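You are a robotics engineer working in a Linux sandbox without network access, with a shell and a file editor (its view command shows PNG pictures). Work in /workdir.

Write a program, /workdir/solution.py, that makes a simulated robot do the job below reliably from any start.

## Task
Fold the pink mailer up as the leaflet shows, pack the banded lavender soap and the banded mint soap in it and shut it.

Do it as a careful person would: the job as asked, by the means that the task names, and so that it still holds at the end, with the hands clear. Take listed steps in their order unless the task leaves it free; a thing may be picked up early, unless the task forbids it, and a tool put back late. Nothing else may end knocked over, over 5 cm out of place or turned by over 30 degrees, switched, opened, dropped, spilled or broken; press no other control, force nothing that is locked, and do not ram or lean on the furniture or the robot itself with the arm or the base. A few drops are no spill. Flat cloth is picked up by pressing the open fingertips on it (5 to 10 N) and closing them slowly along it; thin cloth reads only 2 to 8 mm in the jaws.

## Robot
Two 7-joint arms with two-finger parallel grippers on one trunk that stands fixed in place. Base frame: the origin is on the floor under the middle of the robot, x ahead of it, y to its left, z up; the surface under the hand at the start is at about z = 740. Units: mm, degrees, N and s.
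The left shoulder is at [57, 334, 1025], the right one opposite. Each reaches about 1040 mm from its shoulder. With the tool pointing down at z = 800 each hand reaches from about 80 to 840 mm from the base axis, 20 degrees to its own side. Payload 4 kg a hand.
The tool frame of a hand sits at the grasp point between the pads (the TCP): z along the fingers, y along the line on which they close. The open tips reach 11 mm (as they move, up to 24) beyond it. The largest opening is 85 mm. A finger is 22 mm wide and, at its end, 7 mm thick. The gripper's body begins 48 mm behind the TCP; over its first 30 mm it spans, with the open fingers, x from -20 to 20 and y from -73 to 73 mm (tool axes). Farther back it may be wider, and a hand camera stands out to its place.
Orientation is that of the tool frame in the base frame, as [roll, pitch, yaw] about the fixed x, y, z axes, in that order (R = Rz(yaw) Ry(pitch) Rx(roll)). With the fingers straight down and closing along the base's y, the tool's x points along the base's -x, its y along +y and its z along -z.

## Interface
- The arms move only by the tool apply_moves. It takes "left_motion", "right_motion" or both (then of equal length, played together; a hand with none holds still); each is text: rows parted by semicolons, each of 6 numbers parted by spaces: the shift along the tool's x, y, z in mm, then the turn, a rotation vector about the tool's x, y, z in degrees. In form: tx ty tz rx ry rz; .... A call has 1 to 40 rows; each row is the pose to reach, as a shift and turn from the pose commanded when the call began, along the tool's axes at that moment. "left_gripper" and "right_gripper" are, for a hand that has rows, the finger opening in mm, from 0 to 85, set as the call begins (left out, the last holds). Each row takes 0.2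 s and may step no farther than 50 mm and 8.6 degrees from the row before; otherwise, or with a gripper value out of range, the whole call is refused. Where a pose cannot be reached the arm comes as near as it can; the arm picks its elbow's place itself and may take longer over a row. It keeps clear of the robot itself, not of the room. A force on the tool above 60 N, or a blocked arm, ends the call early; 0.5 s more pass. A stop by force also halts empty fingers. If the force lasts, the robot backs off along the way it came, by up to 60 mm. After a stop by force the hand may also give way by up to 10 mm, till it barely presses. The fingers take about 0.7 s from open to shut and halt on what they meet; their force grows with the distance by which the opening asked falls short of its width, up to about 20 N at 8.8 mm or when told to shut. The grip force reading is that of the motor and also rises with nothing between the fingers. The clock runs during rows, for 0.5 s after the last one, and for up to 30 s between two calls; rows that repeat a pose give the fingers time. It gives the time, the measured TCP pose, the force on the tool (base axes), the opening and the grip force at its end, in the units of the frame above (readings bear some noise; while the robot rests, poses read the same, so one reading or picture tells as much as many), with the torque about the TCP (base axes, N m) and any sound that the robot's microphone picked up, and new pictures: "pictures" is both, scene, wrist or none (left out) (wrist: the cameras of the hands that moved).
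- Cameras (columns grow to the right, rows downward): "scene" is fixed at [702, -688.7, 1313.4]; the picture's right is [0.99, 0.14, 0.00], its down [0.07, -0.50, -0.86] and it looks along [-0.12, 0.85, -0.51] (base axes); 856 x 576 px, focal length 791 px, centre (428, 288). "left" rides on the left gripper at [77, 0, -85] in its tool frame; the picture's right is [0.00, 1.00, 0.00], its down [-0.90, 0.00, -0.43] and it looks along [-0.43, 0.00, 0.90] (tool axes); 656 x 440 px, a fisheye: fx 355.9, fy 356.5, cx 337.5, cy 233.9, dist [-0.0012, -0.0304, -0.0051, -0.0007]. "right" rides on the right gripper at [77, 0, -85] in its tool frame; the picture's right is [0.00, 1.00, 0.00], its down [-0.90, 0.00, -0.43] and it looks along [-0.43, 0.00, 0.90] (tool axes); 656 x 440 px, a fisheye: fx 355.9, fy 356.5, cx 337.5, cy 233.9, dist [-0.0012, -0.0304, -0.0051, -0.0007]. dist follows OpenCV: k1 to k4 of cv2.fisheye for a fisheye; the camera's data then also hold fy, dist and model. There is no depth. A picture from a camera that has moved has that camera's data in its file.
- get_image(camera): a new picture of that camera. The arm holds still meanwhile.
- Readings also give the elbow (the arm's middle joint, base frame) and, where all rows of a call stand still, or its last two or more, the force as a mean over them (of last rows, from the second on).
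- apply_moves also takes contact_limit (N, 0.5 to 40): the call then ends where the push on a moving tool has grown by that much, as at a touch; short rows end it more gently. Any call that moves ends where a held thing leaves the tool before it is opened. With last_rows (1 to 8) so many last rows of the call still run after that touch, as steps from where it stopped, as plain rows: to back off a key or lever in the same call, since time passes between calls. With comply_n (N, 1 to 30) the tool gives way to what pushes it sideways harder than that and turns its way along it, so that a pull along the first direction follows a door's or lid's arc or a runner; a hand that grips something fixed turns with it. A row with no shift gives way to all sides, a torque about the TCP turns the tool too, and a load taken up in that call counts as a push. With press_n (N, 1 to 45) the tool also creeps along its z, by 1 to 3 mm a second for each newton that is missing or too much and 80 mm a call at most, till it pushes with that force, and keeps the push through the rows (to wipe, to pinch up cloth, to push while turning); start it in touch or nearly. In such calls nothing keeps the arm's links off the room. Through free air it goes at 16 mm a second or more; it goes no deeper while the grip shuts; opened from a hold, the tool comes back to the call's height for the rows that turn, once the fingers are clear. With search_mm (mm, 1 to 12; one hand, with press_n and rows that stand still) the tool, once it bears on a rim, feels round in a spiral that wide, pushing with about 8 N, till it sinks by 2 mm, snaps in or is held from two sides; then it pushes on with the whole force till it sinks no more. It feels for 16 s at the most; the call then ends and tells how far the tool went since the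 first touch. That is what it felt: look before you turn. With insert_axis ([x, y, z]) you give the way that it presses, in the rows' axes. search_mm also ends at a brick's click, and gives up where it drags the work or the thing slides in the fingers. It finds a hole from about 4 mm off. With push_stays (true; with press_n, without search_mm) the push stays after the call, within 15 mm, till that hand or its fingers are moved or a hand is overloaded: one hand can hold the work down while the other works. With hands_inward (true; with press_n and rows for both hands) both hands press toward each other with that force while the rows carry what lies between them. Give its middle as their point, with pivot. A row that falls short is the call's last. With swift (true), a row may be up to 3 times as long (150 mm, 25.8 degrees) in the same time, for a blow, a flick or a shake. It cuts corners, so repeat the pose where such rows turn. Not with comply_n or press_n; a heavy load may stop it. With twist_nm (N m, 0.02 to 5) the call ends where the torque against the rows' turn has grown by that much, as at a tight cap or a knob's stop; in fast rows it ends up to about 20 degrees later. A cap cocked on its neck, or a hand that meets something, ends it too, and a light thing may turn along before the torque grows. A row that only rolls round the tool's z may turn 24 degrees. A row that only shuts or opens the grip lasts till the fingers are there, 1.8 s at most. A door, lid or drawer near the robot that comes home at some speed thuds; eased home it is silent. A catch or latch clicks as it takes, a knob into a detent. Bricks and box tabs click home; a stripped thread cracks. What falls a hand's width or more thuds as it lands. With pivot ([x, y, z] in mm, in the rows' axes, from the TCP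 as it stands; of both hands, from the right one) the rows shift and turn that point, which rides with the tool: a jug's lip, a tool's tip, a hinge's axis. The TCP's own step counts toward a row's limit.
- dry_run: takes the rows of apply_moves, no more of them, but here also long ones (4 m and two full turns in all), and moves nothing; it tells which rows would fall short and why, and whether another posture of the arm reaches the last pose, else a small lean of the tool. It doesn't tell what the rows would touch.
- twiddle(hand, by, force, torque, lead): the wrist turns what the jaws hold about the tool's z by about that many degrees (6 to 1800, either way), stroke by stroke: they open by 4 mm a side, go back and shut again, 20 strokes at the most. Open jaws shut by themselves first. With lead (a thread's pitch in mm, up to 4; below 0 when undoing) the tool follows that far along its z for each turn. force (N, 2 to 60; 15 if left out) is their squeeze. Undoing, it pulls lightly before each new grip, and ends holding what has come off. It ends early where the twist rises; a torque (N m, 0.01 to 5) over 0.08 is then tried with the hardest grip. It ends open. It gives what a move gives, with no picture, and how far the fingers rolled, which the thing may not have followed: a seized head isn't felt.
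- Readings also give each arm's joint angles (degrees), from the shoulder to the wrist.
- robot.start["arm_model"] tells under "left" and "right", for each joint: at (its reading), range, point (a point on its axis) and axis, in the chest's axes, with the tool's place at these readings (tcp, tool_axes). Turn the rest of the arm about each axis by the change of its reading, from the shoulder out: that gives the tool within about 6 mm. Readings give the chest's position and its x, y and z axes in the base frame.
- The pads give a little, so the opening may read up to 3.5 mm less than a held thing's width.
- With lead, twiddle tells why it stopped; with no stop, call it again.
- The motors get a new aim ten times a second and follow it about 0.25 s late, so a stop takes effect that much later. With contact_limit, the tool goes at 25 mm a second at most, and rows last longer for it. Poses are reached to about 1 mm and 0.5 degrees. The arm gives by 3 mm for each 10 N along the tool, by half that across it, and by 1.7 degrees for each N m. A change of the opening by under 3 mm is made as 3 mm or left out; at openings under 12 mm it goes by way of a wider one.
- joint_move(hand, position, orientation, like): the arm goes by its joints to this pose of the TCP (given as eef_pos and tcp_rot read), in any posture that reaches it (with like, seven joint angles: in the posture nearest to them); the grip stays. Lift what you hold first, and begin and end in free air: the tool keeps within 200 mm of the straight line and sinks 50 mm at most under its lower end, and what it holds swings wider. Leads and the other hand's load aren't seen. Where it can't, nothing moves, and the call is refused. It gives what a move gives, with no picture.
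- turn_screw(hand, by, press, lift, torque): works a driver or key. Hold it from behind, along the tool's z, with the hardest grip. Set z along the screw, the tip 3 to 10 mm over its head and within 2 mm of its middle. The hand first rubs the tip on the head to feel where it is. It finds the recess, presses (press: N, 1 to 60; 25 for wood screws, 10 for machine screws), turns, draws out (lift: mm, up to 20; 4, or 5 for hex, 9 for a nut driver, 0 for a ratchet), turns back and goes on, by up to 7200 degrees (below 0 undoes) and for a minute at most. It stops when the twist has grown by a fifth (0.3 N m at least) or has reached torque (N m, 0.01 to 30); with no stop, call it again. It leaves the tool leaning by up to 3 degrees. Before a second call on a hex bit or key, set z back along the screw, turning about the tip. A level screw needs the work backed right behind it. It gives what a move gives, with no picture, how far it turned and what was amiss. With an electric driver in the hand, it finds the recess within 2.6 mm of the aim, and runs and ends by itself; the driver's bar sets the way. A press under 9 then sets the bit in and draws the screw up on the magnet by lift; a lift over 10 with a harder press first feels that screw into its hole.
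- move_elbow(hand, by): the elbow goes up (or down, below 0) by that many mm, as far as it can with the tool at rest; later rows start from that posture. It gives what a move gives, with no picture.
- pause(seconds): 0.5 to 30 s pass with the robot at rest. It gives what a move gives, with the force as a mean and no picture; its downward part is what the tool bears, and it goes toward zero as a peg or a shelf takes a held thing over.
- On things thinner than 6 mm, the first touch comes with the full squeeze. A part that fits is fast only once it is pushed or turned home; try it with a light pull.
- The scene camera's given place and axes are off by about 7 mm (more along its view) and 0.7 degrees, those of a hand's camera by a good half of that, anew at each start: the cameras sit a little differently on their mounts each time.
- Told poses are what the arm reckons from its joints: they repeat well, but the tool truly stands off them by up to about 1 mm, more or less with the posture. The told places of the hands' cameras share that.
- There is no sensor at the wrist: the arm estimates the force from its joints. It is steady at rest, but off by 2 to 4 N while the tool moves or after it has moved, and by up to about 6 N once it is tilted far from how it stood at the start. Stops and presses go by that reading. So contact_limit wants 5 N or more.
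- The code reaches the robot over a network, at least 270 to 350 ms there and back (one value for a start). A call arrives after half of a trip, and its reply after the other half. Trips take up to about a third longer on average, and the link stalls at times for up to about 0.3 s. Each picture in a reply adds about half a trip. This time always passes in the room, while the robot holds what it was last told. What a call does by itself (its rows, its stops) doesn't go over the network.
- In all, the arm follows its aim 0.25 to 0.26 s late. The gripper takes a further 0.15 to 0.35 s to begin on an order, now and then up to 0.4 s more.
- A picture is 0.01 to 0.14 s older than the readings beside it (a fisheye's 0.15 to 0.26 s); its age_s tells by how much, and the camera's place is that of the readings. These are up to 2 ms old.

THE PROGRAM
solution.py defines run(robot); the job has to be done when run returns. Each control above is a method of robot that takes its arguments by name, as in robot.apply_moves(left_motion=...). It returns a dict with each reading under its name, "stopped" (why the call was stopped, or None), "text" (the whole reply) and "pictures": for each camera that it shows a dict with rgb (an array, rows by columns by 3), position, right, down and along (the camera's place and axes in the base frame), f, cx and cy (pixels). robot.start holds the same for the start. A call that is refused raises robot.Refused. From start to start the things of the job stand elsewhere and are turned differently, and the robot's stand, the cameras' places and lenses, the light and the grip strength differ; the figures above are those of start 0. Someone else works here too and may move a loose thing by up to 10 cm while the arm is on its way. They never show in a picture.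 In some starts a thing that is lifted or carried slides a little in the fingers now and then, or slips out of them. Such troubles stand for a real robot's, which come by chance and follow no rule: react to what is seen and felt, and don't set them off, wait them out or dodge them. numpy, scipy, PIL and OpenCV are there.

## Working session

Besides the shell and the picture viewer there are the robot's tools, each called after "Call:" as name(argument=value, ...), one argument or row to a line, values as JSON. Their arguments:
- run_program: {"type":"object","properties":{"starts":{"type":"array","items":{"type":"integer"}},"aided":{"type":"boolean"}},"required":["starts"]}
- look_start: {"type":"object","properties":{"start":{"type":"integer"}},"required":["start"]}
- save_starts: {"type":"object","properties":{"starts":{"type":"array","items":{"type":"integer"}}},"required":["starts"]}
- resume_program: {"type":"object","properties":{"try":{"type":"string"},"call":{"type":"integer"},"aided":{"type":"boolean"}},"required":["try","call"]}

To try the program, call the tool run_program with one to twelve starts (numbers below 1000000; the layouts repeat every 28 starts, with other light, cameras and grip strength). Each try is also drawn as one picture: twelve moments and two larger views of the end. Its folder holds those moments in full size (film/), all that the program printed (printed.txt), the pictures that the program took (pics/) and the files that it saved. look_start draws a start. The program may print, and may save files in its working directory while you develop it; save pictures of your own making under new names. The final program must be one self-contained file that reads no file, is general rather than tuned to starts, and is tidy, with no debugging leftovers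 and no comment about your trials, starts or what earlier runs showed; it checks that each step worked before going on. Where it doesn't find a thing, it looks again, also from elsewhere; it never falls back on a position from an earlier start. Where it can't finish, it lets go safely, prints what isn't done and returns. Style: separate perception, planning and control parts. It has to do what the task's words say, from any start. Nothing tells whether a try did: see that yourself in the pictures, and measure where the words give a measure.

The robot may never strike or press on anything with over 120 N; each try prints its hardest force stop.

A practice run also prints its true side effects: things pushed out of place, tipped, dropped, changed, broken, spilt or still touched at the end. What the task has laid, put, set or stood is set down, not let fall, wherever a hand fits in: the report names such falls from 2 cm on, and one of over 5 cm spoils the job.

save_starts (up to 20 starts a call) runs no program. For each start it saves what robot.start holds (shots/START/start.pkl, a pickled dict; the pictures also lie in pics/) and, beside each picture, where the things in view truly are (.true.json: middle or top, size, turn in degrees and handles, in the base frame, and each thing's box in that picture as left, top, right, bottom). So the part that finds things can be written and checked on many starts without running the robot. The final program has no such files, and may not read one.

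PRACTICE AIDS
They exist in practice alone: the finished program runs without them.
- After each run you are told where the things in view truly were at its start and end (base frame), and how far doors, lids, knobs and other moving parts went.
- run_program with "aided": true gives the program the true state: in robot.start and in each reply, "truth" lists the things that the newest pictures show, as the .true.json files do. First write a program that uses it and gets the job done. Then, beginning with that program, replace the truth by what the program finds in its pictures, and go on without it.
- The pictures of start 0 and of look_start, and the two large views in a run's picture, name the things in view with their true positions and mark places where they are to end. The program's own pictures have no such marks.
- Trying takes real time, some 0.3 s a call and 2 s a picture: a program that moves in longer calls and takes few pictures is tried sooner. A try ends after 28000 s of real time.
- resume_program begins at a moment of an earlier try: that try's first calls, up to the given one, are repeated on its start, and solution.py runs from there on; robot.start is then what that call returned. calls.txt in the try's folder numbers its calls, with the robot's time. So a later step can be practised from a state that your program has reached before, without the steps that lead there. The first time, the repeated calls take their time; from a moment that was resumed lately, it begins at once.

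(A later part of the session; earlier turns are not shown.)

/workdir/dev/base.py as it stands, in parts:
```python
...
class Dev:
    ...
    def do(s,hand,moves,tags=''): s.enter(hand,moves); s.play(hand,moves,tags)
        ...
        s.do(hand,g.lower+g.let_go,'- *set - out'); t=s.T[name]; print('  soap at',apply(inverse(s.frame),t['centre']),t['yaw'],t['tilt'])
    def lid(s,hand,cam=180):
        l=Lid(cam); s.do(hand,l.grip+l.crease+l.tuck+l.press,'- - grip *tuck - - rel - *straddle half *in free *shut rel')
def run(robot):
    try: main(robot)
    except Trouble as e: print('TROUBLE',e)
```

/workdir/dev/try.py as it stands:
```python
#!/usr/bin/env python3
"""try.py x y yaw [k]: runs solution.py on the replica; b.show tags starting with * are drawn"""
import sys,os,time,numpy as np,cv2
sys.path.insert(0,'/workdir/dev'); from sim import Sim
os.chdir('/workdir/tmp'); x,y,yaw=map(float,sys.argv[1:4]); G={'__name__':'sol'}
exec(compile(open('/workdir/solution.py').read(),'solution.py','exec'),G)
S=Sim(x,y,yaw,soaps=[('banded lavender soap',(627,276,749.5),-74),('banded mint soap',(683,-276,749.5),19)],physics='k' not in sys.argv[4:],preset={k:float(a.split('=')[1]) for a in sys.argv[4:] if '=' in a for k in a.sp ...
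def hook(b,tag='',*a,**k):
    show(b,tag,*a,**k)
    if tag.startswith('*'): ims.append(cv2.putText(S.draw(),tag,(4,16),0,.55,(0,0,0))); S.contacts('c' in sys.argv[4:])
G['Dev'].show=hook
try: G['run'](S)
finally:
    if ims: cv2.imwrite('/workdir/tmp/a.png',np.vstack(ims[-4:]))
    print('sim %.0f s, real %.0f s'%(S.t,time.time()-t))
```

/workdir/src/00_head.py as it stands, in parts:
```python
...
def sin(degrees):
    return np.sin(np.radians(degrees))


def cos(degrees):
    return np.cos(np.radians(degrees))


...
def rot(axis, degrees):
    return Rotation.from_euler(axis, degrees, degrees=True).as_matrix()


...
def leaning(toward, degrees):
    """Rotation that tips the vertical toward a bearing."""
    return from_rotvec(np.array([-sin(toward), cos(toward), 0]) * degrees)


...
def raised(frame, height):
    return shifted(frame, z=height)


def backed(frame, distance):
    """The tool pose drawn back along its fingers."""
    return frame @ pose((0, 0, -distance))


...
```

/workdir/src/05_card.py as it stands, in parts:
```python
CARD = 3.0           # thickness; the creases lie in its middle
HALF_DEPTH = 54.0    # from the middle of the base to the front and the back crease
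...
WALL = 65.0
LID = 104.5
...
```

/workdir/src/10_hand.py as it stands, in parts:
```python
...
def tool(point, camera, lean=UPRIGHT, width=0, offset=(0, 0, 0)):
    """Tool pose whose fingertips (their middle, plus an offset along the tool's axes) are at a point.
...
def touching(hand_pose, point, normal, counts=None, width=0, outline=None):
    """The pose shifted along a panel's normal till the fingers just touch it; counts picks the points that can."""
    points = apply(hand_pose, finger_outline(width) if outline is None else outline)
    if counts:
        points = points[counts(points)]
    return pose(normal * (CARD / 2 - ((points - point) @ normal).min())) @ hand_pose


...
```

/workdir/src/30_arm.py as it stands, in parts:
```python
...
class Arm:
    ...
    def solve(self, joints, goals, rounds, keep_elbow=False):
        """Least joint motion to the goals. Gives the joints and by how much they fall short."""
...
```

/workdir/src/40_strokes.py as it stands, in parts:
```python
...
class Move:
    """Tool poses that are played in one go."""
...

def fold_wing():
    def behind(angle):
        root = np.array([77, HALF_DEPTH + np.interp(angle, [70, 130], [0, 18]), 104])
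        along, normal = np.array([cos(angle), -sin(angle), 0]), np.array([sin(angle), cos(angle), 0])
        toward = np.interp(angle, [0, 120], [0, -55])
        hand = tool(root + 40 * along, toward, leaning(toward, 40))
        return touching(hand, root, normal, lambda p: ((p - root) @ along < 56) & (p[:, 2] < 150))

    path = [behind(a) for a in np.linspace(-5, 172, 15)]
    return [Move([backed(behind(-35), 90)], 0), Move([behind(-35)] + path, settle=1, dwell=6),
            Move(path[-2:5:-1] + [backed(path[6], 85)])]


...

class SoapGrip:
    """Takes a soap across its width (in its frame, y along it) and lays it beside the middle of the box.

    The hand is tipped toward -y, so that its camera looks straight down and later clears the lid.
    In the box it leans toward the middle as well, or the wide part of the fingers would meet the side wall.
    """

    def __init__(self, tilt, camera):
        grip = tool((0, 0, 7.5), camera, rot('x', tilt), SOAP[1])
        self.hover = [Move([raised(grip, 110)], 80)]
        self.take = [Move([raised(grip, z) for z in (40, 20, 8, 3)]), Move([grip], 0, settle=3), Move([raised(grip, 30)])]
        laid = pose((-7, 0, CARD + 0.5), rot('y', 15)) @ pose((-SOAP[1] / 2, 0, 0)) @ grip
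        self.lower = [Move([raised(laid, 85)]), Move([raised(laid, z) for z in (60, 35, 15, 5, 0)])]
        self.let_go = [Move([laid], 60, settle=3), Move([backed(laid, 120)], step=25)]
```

View /workdir/tmp/a.png

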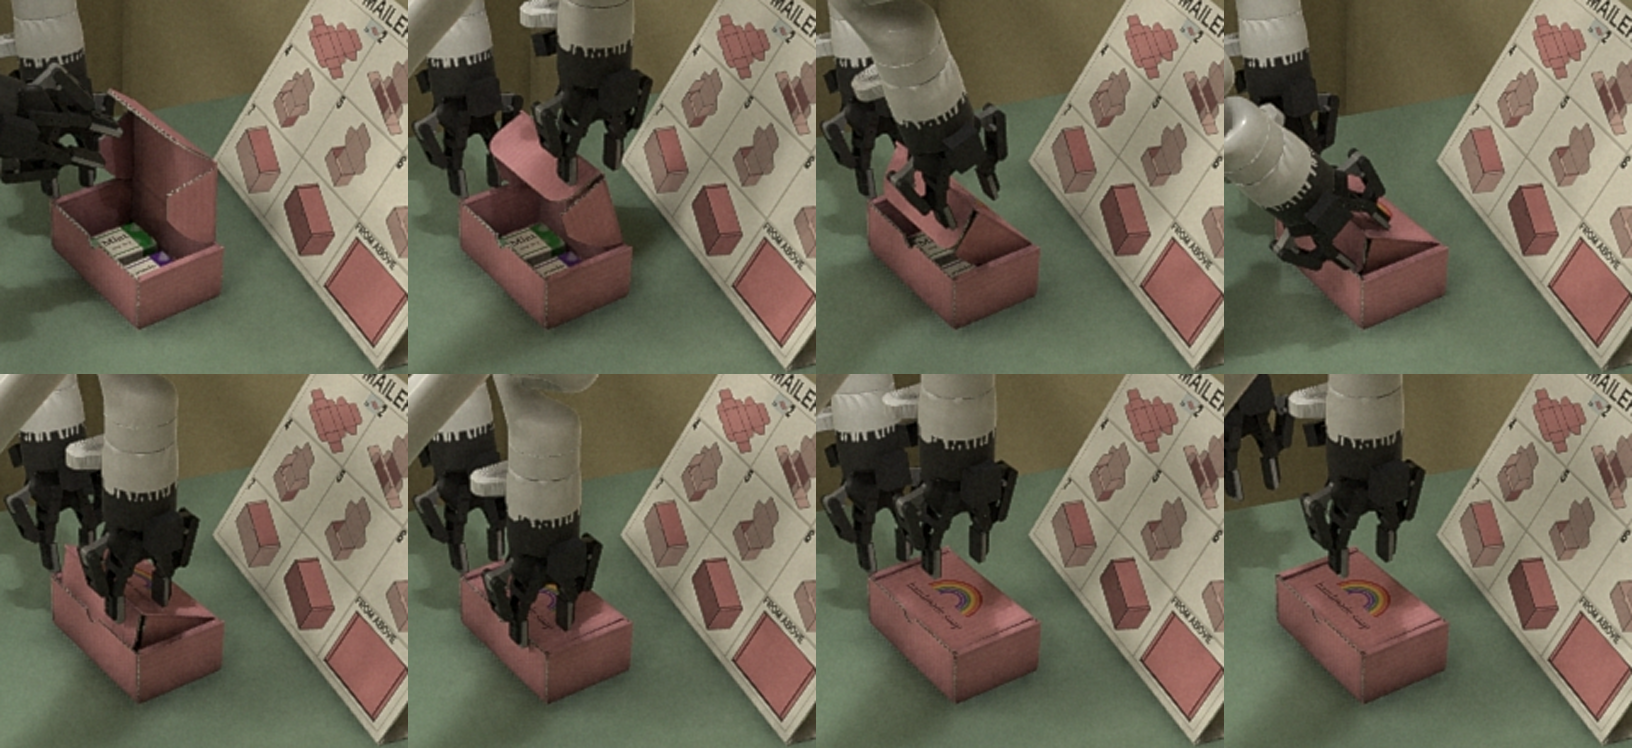

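```bash
cd /workdir && mkdir -p keep && cp -r src keep/src_033 && cat tmp/cam.py tmp/top.py; ls shots/0 shots/0/pics; python3 - <<'E'
import cv2,numpy as np,glob
ims=[]
for s in range(28):
    im=cv2.imread(glob.glob('/workdir/shots/%d/pics/*scene.png'%s)[0]); im=cv2.resize(im,(385,259),interpolation=cv2.INTER_AREA)
    ims.append(cv2.putText(im,str(s),(4,18),0,.6,(0,255,255),2))
ims+=[0*ims[0]]*2
cv2.imwrite('/workdir/tmp/a.png',np.vstack([np.hstack(ims[i:i+5]) for i in range(0,30,5)]))
E
```

```text
import numpy as np, cv2, json, pickle
def project(cam,P):
    P=np.asarray(P,float)
    Rm=np.array([cam['right'],cam['down'],cam['along']])
    q=(P-np.array(cam['position']))@Rm.T
    if cam.get('model')=='fisheye':
        r=np.hypot(q[...,0],q[...,1]); th=np.arctan2(r,q[...,2]); k=cam['dist']
        td=th*(1+k[0]*th**2+k[1]*th**4+k[2]*th**6+k[3]*th**8); s=td/np.maximum(r,1e-9)
        uv=np.stack([cam['f']*q[...,0]*s+cam['cx'],cam['fy']*q[...,1]*s+cam['cy']],-1)
        uv[th>1.25]=-1000
        return uv
    uv=np.stack([cam['f']*q[...,0]/q[...,2]+cam['cx'],cam['f']*q[...,1]/q[...,2]+cam['cy']],-1)
    uv[q[...,2]<=0]=-1000
    return uv
def ortho(cam,P):
    uv=project(cam,P).astype(np.float32)
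    return cv2.remap(np.ascontiguousarray(cam['rgb']),uv[...,0],uv[...,1],cv2.INTER_LINEAR)
def truth(s):
    T={}
    for c in ['scene','left','right']:
        for t in json.load(open(f'/workdir/shots/{s}/pics/000_{c}.true.json'))['things']: T[t['name']]=t
    return T
def start(s): return pickle.load(open(f'/workdir/shots/{s}/start.pkl','rb'))
def load(path):
    d=json.load(open(path[:-4]+'.json')); d['rgb']=cv2.imread(path)[...,::-1].copy(); return d
import sys; sys.path.insert(0,'/workdir/tmp')
from cam import *
def top(s,k=4.5):
    S=start(s); c=dict(S['pictures']['scene']); T=truth(s)
    m=T['pink mailer']; y0=int(round(m['centre'][1]/100)*100*0.6)
    xs=np.arange(1150,0,-k); ys=np.arange(y0+650,y0-650,-k)
    P=np.stack(np.broadcast_arrays(xs[:,None],ys[None,:],740.),-1)
    im=ortho(c,P).astype(float)
    im=np.clip(im*1.5,0,255).astype(np.uint8)[...,::-1].copy()
    px=lambda x,y:(int((ys[0]-y)/k),int((xs[0]-x)/k))
    for x in range(200,1100,200): cv2.line(im,px(x,ys[0]),px(x,ys[-1]),(120,120,120),1)
    for y in range(-1200,1200,200): cv2.line(im,px(xs[0],y),px(xs[-1],y),(255,255,255) if y==0 else (120,120,120),1)
    for n,t in T.items():
        if n.startswith('pink mailer '): continue
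        a=np.radians(t['yaw']); R=np.array([[np.cos(a),-np.sin(a)],[np.sin(a),np.cos(a)]])
        q=np.array([[1,1],[1,-1],[-1,-1],[-1,1]])*np.array(t['size'][:2])/2@R.T+t['centre'][:2]
        cv2.polylines(im,[np.array([px(*p) for p in q])],True,(0,255,255),1)
    cv2.putText(im,'%d: %d,%d y%d'%(s,*m['centre'][:2],m['yaw']),(2,14),0,0.45,(0,255,0),1)
    return im
if __name__=='__main__':
    L=[int(a) for a in sys.argv[1:]]
    ims=[top(s) for s in L]; ims+=[0*ims[0]]*(-len(ims)%5)
    cv2.imwrite('/workdir/tmp/a.png',np.vstack([np.hstack(ims[i:i+5]) for i in range(0,len(ims),5)]))
shots/0:
pics
start.pkl

shots/0/pics:
000_left.json
000_left.png
000_left.true.json
000_right.json
000_right.png
000_right.true.json
000_scene.json
000_scene.png
000_scene.true.json
```

View /workdir/tmp/a.png

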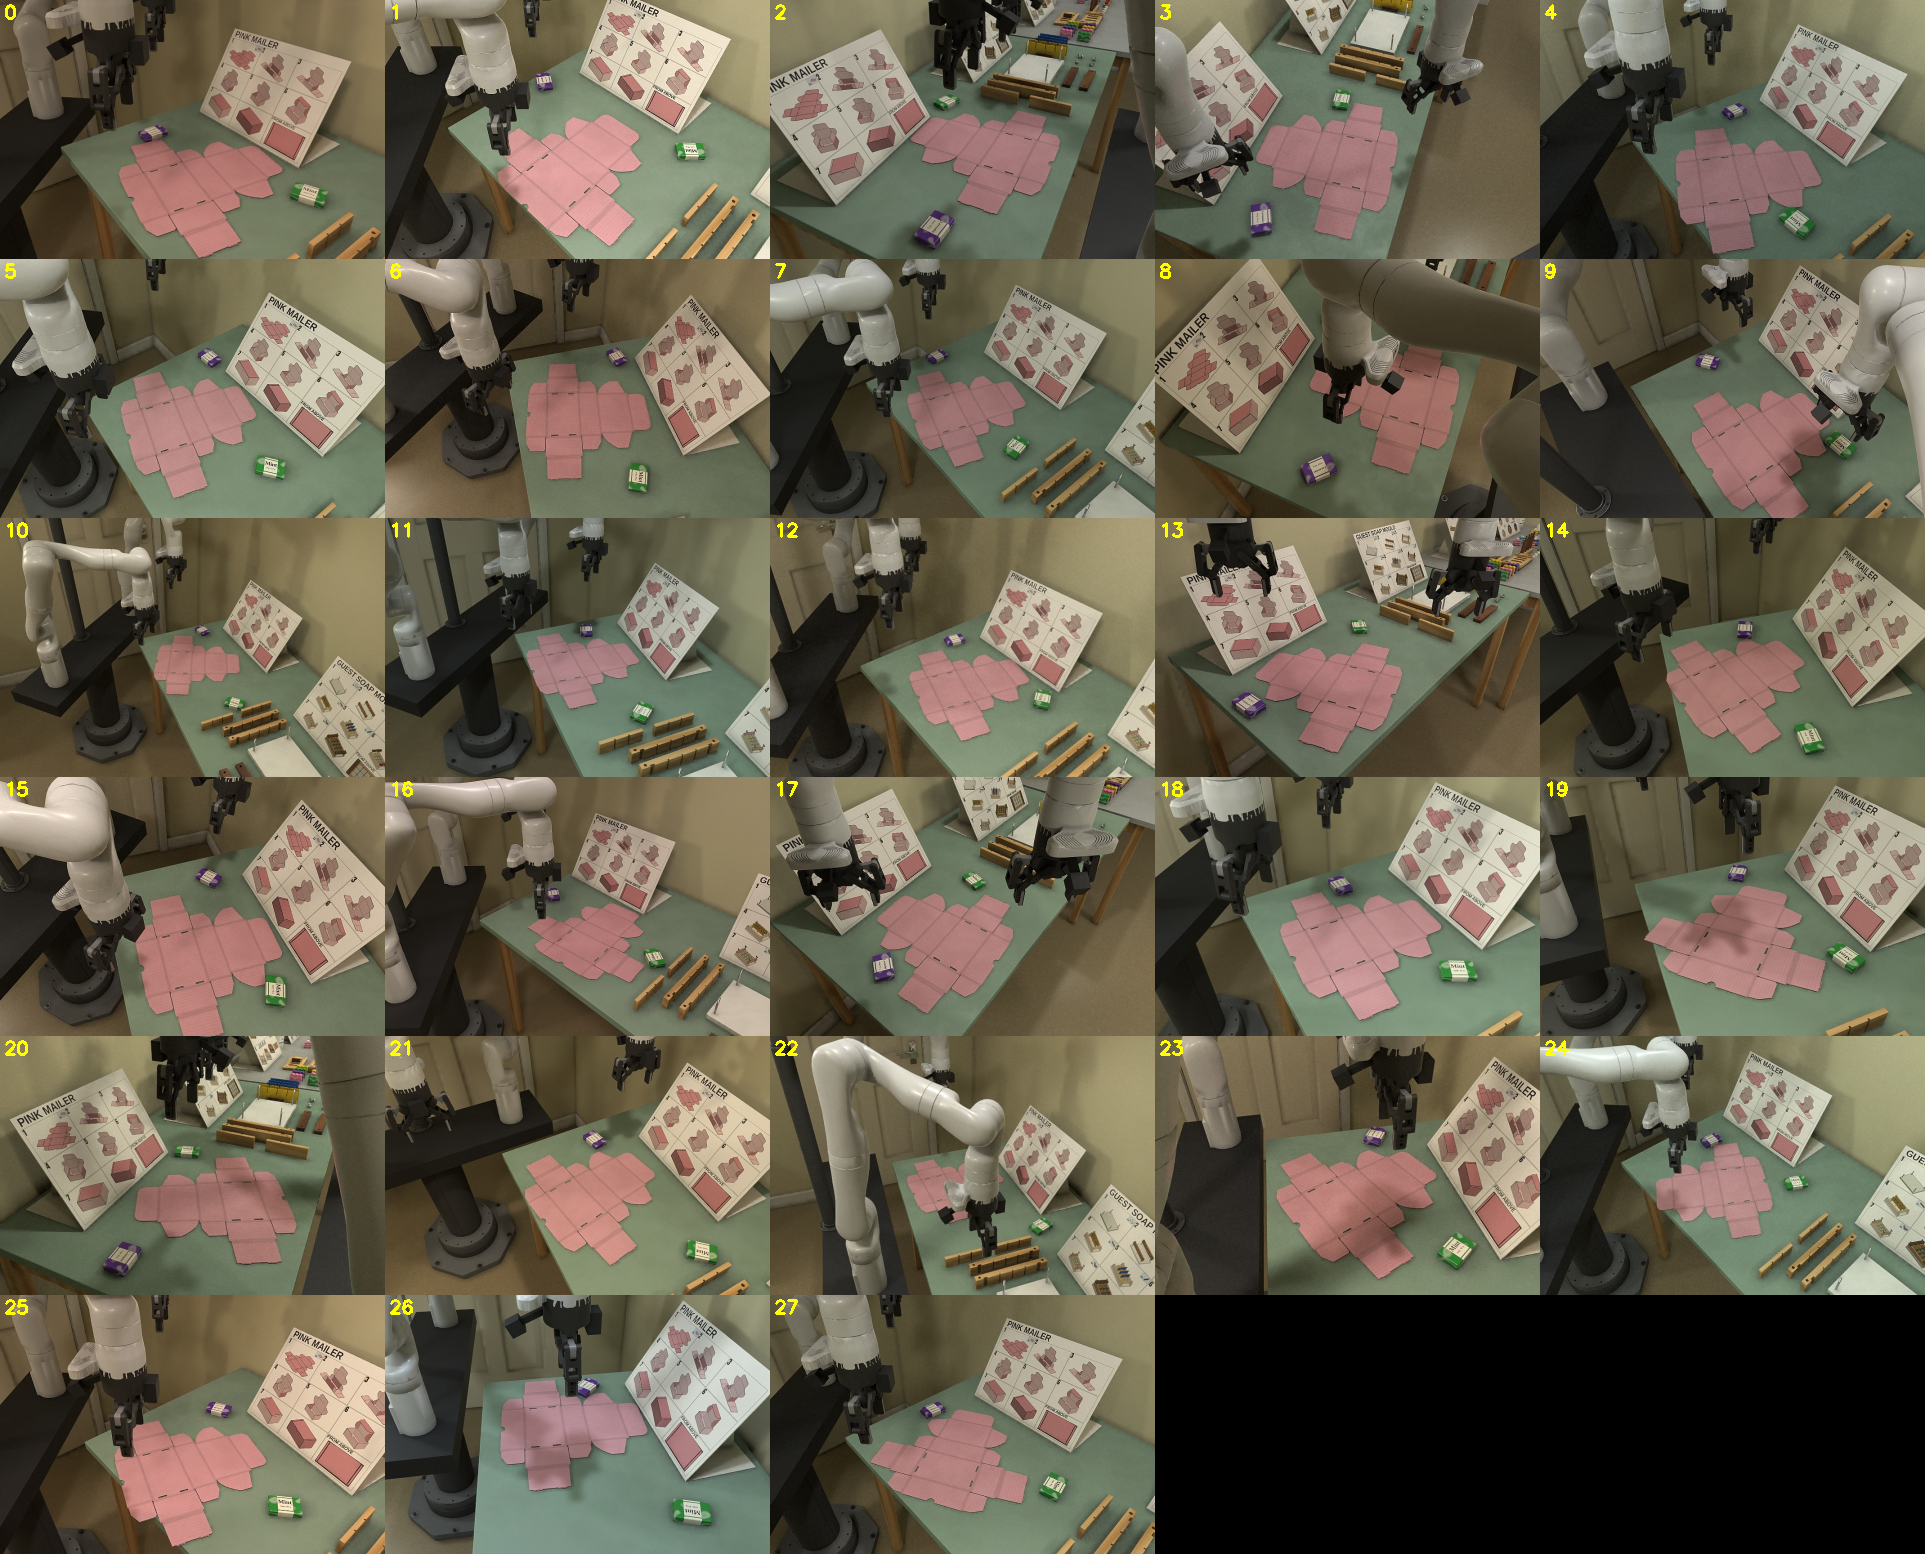

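```bash
cd /workdir && python3 - <<'E'
s=open('src/40_strokes.py').read()
a=s.index("def fold_wing():"); b=s.index("class SoapGrip:")
new='''def lid_corner(lid, flap):
    """The tuck flap's crease, and the directions along the lid toward it and along the flap from it.

    The lid's angle is counted from upright, the flap's from the lid.
    """
    along_lid, along_flap = (np.array([0, -sin(a), cos(a)]) for a in (lid, lid + flap))
    return np.array([0, HALF_DEPTH, 1.5 + WALL]) + LID * along_lid, along_lid, along_flap


def fold_tuck(camera):
    """Takes the flap's side edge loosely between the jaws and rolls the hand, which puts no load on the box."""
    def fork(lid, flap, play=0, x=58):
        corner, _, along = lid_corner(lid, flap)
        return tool(corner + 26 * along + (x, 0, 0), camera, rot('x', lid + flap + play) @ rot('y', 90), 6)

    bend = [fork(min(10, flap / 2), flap, 7) for flap in np.linspace(8, 104, 13)]
    rest = [fork(1, 57, x=x) for x in (58, 90, 150)]
    return [Move([fork(0, 0, x=150)], 56), Move([fork(0, 0)]), Move([fork(0, 0)], 6, settle=4),
            Move(bend, settle=1, dwell=6), Move([fork(6, 85, 3), rest[0]]), Move(rest[:1], 26, settle=2), Move(rest[1:])]


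def fold_wing():
    def behind(angle):
        root = np.array([77, HALF_DEPTH + np.interp(angle, [70, 130], [0, 10]), 104])
        along, normal = np.array([cos(angle), -sin(angle), 0]), np.array([sin(angle), cos(angle), 0])
        toward = np.interp(angle, [0, 120], [0, -55])
        hand = tool(root + 40 * along, toward, leaning(toward, 55))
        return touching(hand, root, normal, lambda p: ((p - root) @ along < 56) & (p[:, 2] < 150))

    path = [behind(a) for a in np.linspace(-5, 172, 15)]
    return [Move([backed(behind(-35), 90)], 0), Move([behind(-35)] + path, settle=1, dwell=5),
            Move(path[-2:5:-1] + [backed(path[6], 85)])]


class Lid:
    """Carries lid and tuck flap down between two fingertips, so that the flap goes in behind the front wall."""

    WIDTH = 48
    X = 35

    def __init__(self, camera, tilt):
        self.camera, self.tilt = camera, tilt
        down = [self.on_flap(lid, flap, d) for lid, flap, d in ((-4, 60, 38), (-2, 70, 39), (0, 80, 40), (3, 90, 42))]
        carry = [self.astride(a, np.interp(a, [6, 40], [108, 114]), (a - 6) * 40 / 58) for a in np.linspace(6, 64, 11)]
        corner, along, _ = lid_corner(64, 114)
        behind = (corner - self.tips(64, 114, 40) - rot('x', 40)[:, 1] * self.WIDTH / 2) @ along
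        free = [self.on_lid(a, lean, behind) for a, lean in ((64, 30), (65, 20), (67, 10), (70, 0))]
        self.tuck = [Move([raised(down[0], 45)], self.WIDTH), Move(down + carry[:1], step=15), Move(carry[1:]), Move(free)]
        self.press = [Move([self.on_lid(a, 0, behind) for a in (75, 80, 85, 90, 93)], settle=1, dwell=10),
                      Move([self.on_lid(a, 0, behind) for a in (90, 87, 84, 80, 70)] + [raised(free[-1], 60)])]

    def hand(self, point, lean=0):
        """The lower corners of the fingertips on either side of a point."""
        return tool(point + (self.X, 0, 0), self.camera, rot('x', lean) @ rot('y', self.tilt), self.WIDTH,
                    (11 * cos(self.camera), 0, 0))

    def on_flap(self, lid, flap, distance):
        corner, _, along = lid_corner(lid, flap)
        return self.hand(corner + distance * along + (0, self.WIDTH / 2, 2))

    def tips(self, lid, flap, lean):
        """The point between the fingertips when the rear one is on the lid and the front one on the flap."""
        corner, *directions = lid_corner(lid, flap)
        normals = np.array([(d[2], -d[1]) for d in directions])
        half = rot('x', lean)[1:, 1] * self.WIDTH / 2
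        return np.r_[0, np.linalg.solve(normals, (normals * [corner[1:] - half, corner[1:] + half]).sum(1) + CARD / 2)]

    def astride(self, lid, flap, lean):
        return self.hand(self.tips(lid, flap, lean), lean)

    def on_lid(self, lid, lean, behind):
        corner, along, _ = lid_corner(lid, 90)
        tip = corner - behind * along + CARD / 2 * np.array([0, along[2], -along[1]])
        return self.hand(tip - rot('x', lean)[:, 1] * self.WIDTH / 2, lean)


'''
open('src/40_strokes.py','w').write(s[:a]+new+s[b:])
s=open('dev/base.py').read()
a=s.index("    def lid(s"); b=s.index("def run(robot)")
s=s[:a]+"""    def lid(s,hand,cam=180,tilt=30):
        l=Lid(cam,tilt); s.do(hand,l.tuck+l.press,'- *straddle *in free *shut rel')
"""+s[b:]
open('dev/base.py','w').write(s)
E
./m "d=Dev(robot,on_table(514,29,-90)); R=hold_on_rim()
    d.hold('left',R); d.do('right',fold_tuck(180),'- - fork *max - - rel'); d.do('right',fold_wing(),'- *max rel'); d.free('left',R); d.hold('right',R); d.do('left',fold_wing(),'- max rel'); d.lid('left')" && timeout 550 python3 dev/try.py 514 29 -90 c FW,BW=149 RFE,LFE,RBE,LBE=155 ROW,LOW,RWT,LWT,RIW,LIW=90 | grep -v "ear |"; cat tmp/k2.py
```

```text
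  route left 17 1 [ 57.  26.  75.  87. -40.  91. -72.]
held [5] t=5 L e(0.1,-0.0,10.9) w40 | 513,28 y-89 t0 BW=85 FW=85 LBE=91 LFE=91 LIW=90 LOW=90 LWT=90 RBE=90 RFE=90 RIW=90 ROW=90 RWT=90
  route right -38 2 [-48.  65. -75.  85. -34.  59. 103.]
fork [12] t=11 R e(0.0,0.3,0.2) w6 | 514,29 y-90 t0 BW=87 L=4
    ! [13] c:left lid wing|left:knuckles 3.4N; right j7=209; c:right lid wing|right:knuckles 1.4N
    ! [14] right j7=209; c:right lid wing|right:knuckles 1.3N; c:left lid wing|left:knuckles 2.7N
*max [15] t=21 R e(0.9,0.7,2.1) w7 | 513,28 y-90 t0 BW=90 LBE=90 LLW=-10 L=9 RLW=-11 TF=101
      c:tuck flap | right:pad1 5.2
      c:tuck flap | right:pad-1 1.9
      c:right lid wing | right:knuckles 1.2
      c:left lid wing | left:knuckles 2.6
      c:left wall top | left:pad1 10.7
      c:left wall top | left:pad-1 19.1
    ! [16] c:right lid wing|right:knuckles 1.3N; c:left lid wing|left:knuckles 2.6N; right j7=206; c:left lid wing|left:link1 0.4N
rel [19] t=26 R e(0.0,0.0,-0.0) w26 | 513,28 y-90 t0 LLW=-0 L=0 RLW=-0 TF=53
  route right 4 1 [-30.  54. -60.  63. -10.  70. -98.]
*max [25] t=39 R e(1.1,-0.7,-0.3) w-0 | 513,28 y-90 t0 BW=81 LBE=91 L=-6 RLW=154
      c:right lid wing | right:pad-1 2.6
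      c:left wall top | left:pad1 13.9
      c:left wall top | left:pad-1 15.3
rel [27] t=42 R e(0.0,0.0,-0.0) w-0 | 513,28 y-90 t0 L=-0 RLW=89
  route right 20 1 [ -22.   27.  -60.   81.   11.   76. -126.]
held [34] t=50 R e(-0.2,-0.0,11.1) w40 | 513,28 y-90 t0 LFE=90 RFE=91
  route left 2 1 [ -5.  43.  15.  62. -62.  97. -68.]
    ! [38] c:left lid wing|left:link-1 0.6N; left j4=141
max [40] t=63 L e(-1.2,-0.7,-0.3) w-0 | 512,28 y-90 t0 LBE=90 LLW=153 L=-6 RBE=91
    ! [41] left j4=141
rel [42] t=66 L e(-0.0,0.0,-0.0) w-0 | 512,28 y-90 t0 LLW=88 L=0
  route left 9 1 [  5.  30. -15.  55. -21.  87.  72.]
*straddle [47] t=71 L e(1.3,-0.4,3.0) w48 | 512,28 y-90 t0 TF=130
      c:tuck flap | left:pad-1 6.1
      c:right wall top | right:pad1 14.3
      c:right wall top | right:pad-1 15.2
    ! [48] left j4=140
*in [49] t=74 L e(0.0,-0.0,0.0) w48 | 512,28 y-90 t0 TF=74
      c:right wall top | right:pad1 14.2
      c:right wall top | right:pad-1 15.4
    ! [50] left j4=138; c:tuck flap|left:knuckles 0.2N
free [51] t=76 L e(-0.0,-0.1,0.0) w48 | 512,28 y-90 t0 L=-2
    ! [52] c:left lid wing|left:knuckles 21.6N; c:tuck flap|left:knuckles 0.5N
    ! [53] c:tuck flap|left:knuckles 0.4N; c:left lid wing|left:knuckles 10.4N
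*shut [54] t=88 L e(0.7,-3.8,3.8) w48 | 522,33 y-96 t0 LLW=94 L=21 RBE=90 RFE=90 TF=68
      c:tuck flap | left:knuckles 0.4
      c:left lid wing | left:knuckles 10.3
      c:right wall top | right:pad-1 25.4
    ! [55] c:tuck flap|left:knuckles 0.5N; c:left lid wing|left:knuckles 10.3N
rel [56] t=90 L e(0.0,-0.0,0.0) w48 | 522,33 y-96 t1 LLW=88 L=4 TF=74
sim 90 s, real 17 s
import pickle,time,sys
for f in('00_head','05_card','10_hand','30_arm','40_strokes'): exec(open('/workdir/src/%s.py'%f).read())
np.set_printoptions(precision=0,suppress=True,linewidth=200)
S=pickle.load(open('/workdir/shots/22/start.pkl','rb')); A={h:Arm(S,h) for h in HANDS}
def score(h,moves,frames):
    P=poses_of(moves,h); P=[raised(P[0],40)]+P; keep=[P[0]]
    for p in P[1:]:
        d=inverse(keep[-1])@p
        if np.linalg.norm(d[:3,3])>35 or np.linalg.norm(to_rotvec(d[:3,:3]))>12: keep.append(p)
    P=np.array([keep[0]]+subdivide(keep[0],keep[1:]+P[-1:],70,22)); a=A[h]; W=frames[:,None]@P
    rolls=np.array([-60,-30,0,30,60.]); q,e=a.postures(W[:,0],rolls); C,w=a.follow(q,np.repeat(W,10,0))
    m=a.margin(C).min(1)-np.maximum(0,w-3)*2; return m.reshape(-1,10).max(1)
fw,bw,pi,sw,lid,rim,sg=FrontWall(),BackWall(),Pinch(),SideWall(),Lid(),hold_on_rim(),SoapGrip(22,90)
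hp=lambda o:sum([k.down+k.up for k in o.holds],[])
ops={'front':(fw.lift+fw.crease,hp(fw)),'back':(bw.lift+bw.crease,hp(bw))}
single={'pinch':pi.close+pi.up,'earB':fold_ear(1),'earF':fold_ear(-1),'nudge':right_back_wall(),'side':sw.lift+sw.roll+sw.close+sw.seat,'rim':rim.down,'wing':fold_wing()}
either={'lid':lid.grip+lid.crease+lid.tuck+lid.press,'soap':sg.lower+sg.let_go}
def table(places):
    F=np.array([on_table(*p) for p in places]); R={}
    for n,(w,k) in ops.items(): R[n]=np.max([np.minimum(score(h,w,F),score(OTHER[h],k,F)) for h in HANDS],0)
    for n,m in single.items(): R[n]=np.min([score(h,m,F) for h in HANDS],0)
    for n,m in either.items(): R[n]=np.max([score(h,m,F) for h in HANDS],0)
    return R
if __name__=='__main__':
    places=[(x,y,-90+d) for y in(0,100) for x in(380,430,480,530,580) for d in(0,20,-20) if y or d>=0]+[(x,y,w) for x,y in((350,-330),(420,-330),(480,-330),(350,-400)) for w in(-90,-110,-130)]
    t=time.time(); R=table(places); print(time.time()-t); print(' '*17,' '.join('%5s'%n for n in R))
    for i,p in enumerate(places): print('%17s'%str(p),' '.join('%5.0f'%max(R[n][i],-99) for n in R))solution.py:835: UserWarning: Gimbal lock detected. Setting third angle to zero since it is not possible to uniquely determine all angles.
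  def do(s,hand,moves,tags=''): s.enter(hand,moves); s.play(hand,moves,tags)
```

```bash
cd /workdir && ./m "d=Dev(robot,on_table(514,29,-90)); R=hold_on_rim(); l=Lid(180,30)
    d.hold('left',R); d.do('right',l.tuck[:1]); P=l.tuck[1].poses+l.tuck[2].poses
    for i,p in enumerate(P[:9]): d.play('right',[Move([p],step=15)],'*p%d'%i if i in (2,4,6) else 'p')" && timeout 550 python3 dev/try.py 514 29 -90 FW,BW=149 RFE,LFE,RBE,LBE,RLW,LLW=160 TF=101 ROW,LOW,RWT,LWT,RIW,LIW=90 | grep -v "ear |"
```

```text
  route left 17 1 [ 57.  26.  75.  87. -40.  91. -72.]
held [5] t=5 L e(0.1,-0.0,10.9) w40 | 513,28 y-89 t0 BW=85 FW=85 LBE=91 LFE=91 LIW=90 LLW=93 LOW=90 LWT=90 RBE=91 RFE=91 RIW=90 RLW=93 ROW=90 RWT=90 TF=53
  route right 17 1 [ 35.  35.  30.  72. -48.  77.  91.]
p [9] t=7 R e(-0.5,-0.3,0.7) w48 | 513,28 y-89 t0 BW=82 TF=73
p [11] t=8 R e(-0.5,-0.2,0.8) w48 | 513,28 y-89 t0 L=3 TF=78
*p2 [13] t=9 R e(-0.5,-0.3,0.9) w48 | 513,28 y-89 t0 BW=83 L=4 TF=84
p [15] t=10 R e(-0.5,-0.3,1.5) w48 | 514,28 y-89 t0 BW=84 L=6 TF=90
    ! [16] c:tuck flap|right:pad1 40.6N
*p4 [17] t=10 R e(-0.9,-3.0,17.1) w47 | 513,28 y-89 t0 BW=80 L=18 TF=84
    ! [18] c:tuck flap|right:pad1 43.9N
p [19] t=11 R e(-1.0,-5.4,17.9) w47 | 513,28 y-89 t0 L=24 TF=82
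    ! [20] c:tuck flap|right:pad1 47.1N
*p6 [21] t=12 R e(-1.2,-8.1,18.3) w47 | 513,28 y-89 t0 L=31 TF=80
    ! [22] c:tuck flap|right:pad1 54.4N
p [23] t=12 R e(-2.0,-4.3,4.4) w47 | 535,26 y-77 t0 LBE=90 LFE=90 LOW=89 L=52 TF=61
p [25] t=13 R e(-0.7,-3.7,3.5) w47 | 535,26 y-77 t0 L=57
sim 13 s, real 4 s
```

View /workdir/tmp/a.png

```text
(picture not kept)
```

```bash
cd /workdir && python3 - <<'E'
s=open('src/40_strokes.py').read()
a=s.index("class Lid:"); b=s.index("class SoapGrip:")
new='''class Lid:
    """Carries lid and tuck flap down between two fingertips, so that the flap goes in behind the front wall.

    The jaws come down wide, to get the rear finger behind the lid however it leans.
    """

    WIDE, WIDTH = 70, 44
    X = 35

    def __init__(self, camera, tilt):
        self.camera, self.tilt = camera, tilt
        down = [self.on_flap(*row) for row in ((-3, 58, 42), (-2, 70, 43), (1, 82, 44), (6, 97, 45))]
        carry = [self.astride(a, np.interp(a, [15, 40], [110, 114]), max(0, a - 20) * 0.7) for a in np.linspace(15, 66, 10)]
        corner, along, _ = lid_corner(66, 114)
        behind = (corner - self.tips(66, 114, 32) - rot('x', 32)[:, 1] * self.WIDTH / 2) @ along
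        free = [self.on_lid(a, lean, behind) for a, lean in ((66, 22), (67, 11), (70, 0))]
        self.tuck = [Move([raised(down[0], 45)], self.WIDE), Move(down, step=15), Move(down[-1:], self.WIDTH, settle=2),
                     Move(carry), Move(free)]
        self.press = [Move([self.on_lid(a, 0, behind) for a in (75, 80, 85, 90, 93)], settle=1, dwell=10),
                      Move([self.on_lid(a, 0, behind) for a in (90, 87, 84, 80, 70)] + [raised(free[-1], 60)])]

    def hand(self, point, lean=0, width=WIDTH):
        """The lower corners of the fingertips on either side of a point."""
        return tool(point + (self.X, 0, 0), self.camera, rot('x', lean) @ rot('y', self.tilt), width,
                    (11 * cos(self.camera), 0, 0))

    def on_flap(self, lid, flap, distance):
        corner, _, along = lid_corner(lid, flap)
        return self.hand(corner + distance * along + (0, self.WIDE / 2, 2), width=self.WIDE)

'''
old=s[a:b]; tail=old[old.index("    def tips("):]
s=s[:a]+new+tail+s[b:]
s=s.replace("leaning(toward, 55))","leaning(toward, 44))").replace("np.interp(angle, [70, 130], [0, 10])","np.interp(angle, [70, 130], [0, 14])")
open('src/40_strokes.py','w').write(s)
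E
sed -i "s/'- \*straddle \*in free \*shut rel'/'- *down *astride *in free shut rel'/" dev/base.py
./m "d=Dev(robot,on_table(514,29,-90)); R=hold_on_rim()
    d.hold('left',R); d.do('right',fold_tuck(0),'- - fork max - - rel'); d.do('right',fold_wing(),'- max rel'); d.free('left',R); d.hold('right',R); d.do('left',fold_wing(),'- max rel'); d.lid('left')" && timeout 550 python3 dev/try.py 514 29 -90 c FW,BW=149 RFE,LFE,RBE,LBE=155 ROW,LOW,RWT,LWT,RIW,LIW=90 2>&1| grep -v "ear |"
```

```text
solution.py:839: UserWarning: Gimbal lock detected. Setting third angle to zero since it is not possible to uniquely determine all angles.
  def do(s,hand,moves,tags=''): s.enter(hand,moves); s.play(hand,moves,tags)
  route left 17 1 [ 57.  26.  75.  87. -40.  91. -72.]
held [5] t=5 L e(0.1,-0.0,10.9) w40 | 513,28 y-89 t0 BW=85 FW=85 LBE=91 LFE=91 LIW=90 LOW=90 LWT=90 RBE=90 RFE=90 RIW=90 ROW=90 RWT=90
  route right 17 1 [-23.  56. -15.  90. -71.  88. -37.]
fork [10] t=9 R e(0.0,0.3,0.2) w6 | 514,29 y-90 t0 BW=87 L=4
    ! [11] c:left lid wing|left:knuckles 3.4N; c:right lid wing|right:knuckles 1.5N
    ! [12] c:right lid wing|right:knuckles 1.3N; c:left lid wing|left:knuckles 2.7N
max [13] t=19 R e(0.9,0.7,2.2) w7 | 513,28 y-90 t0 BW=90 LBE=90 LLW=-10 L=9 RLW=-11 TF=101
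    ! [14] c:right lid wing|right:knuckles 1.8N; c:left lid wing|left:knuckles 2.7N; c:left lid wing|left:link1 0.4N
rel [17] t=24 R e(0.0,0.0,-0.0) w26 | 513,28 y-90 t0 LLW=-0 L=0 RLW=-0 TF=53
  route right 15 1 [-22.  45. -45.  62. -14.  74. -98.]
    ! [21] c:right lid wing|right:link1 0.5N
max [23] t=37 R e(1.1,-1.0,-0.4) w-0 | 512,28 y-90 t0 BW=81 LBE=91 L=-7 RLW=159
rel [25] t=40 R e(0.0,0.0,-0.0) w-0 | 513,28 y-90 t0 L=-0 RLW=93
  route right 20 1 [ -14.   22.  -45.   81.    2.   75. -118.]
held [32] t=48 R e(-0.2,-0.0,11.1) w40 | 513,28 y-90 t0 LFE=90 RFE=91
  route left 10 1 [ -8.  38.   0.  62. -43.  88. -77.]
    ! [36] c:left lid wing|left:link-1 0.8N
max [38] t=61 L e(-1.2,-1.0,-0.4) w-0 | 512,28 y-90 t0 LBE=90 LLW=157 L=-7 RBE=91
rel [40] t=64 L e(-0.0,0.0,-0.0) w-0 | 512,28 y-90 t0 LLW=91 L=0
  route left 15 1 [-15.  42. -60.  63.  10.  75.  57.]
*down [45] t=69 L e(0.7,1.2,6.8) w70 | 512,28 y-90 t0 BW=83 L=2 TF=54
      c:lid | left:pad-1 14.4
      c:tuck flap | left:pad-1 7.1
      c:right wall top | right:pad1 14.2
      c:right wall top | right:pad-1 15.3
*astride [47] t=70 L e(0.7,0.4,11.9) w45 | 512,28 y-90 t0 BW=81 L=13 TF=44
      c:lid | left:pad-1 29.0
      c:tuck flap | left:pad1 1.3
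      c:right wall top | right:pad1 14.3
      c:right wall top | right:pad-1 15.2
    ! [48] c:lid|left:pad-1 64.5N; c:tuck flap|right:plug 9.6N; c:tuck flap|left:link1 31.5N
*in [49] t=72 L e(1.5,-0.8,3.6) w46 | 512,28 y-90 t0 L=75 TF=12
      c:lid | left:pad-1 9.3
      c:tuck flap | left:link1 3.1
      c:right wall top | right:pad1 14.1
      c:right wall top | right:pad-1 15.4
    ! [50] c:tuck flap|left:link1 6.3N
free [51] t=74 L e(1.4,-1.2,4.8) w45 | 512,28 y-90 t0 L=78 TF=-41
    ! [52] c:tuck flap|left:link1 11.3N
    ! [53] c:tuck flap|left:link1 11.2N
shut [54] t=86 L e(1.5,-4.0,6.3) w48 | 512,28 y-90 t0 L=96 TF=-61
    ! [55] c:tuck flap|left:link1 11.2N
rel [56] t=88 L e(-0.5,0.5,-0.3) w45 | 489,40 y-75 t1 BW=84 L=31 TF=16
sim 88 s, real 16 s
```

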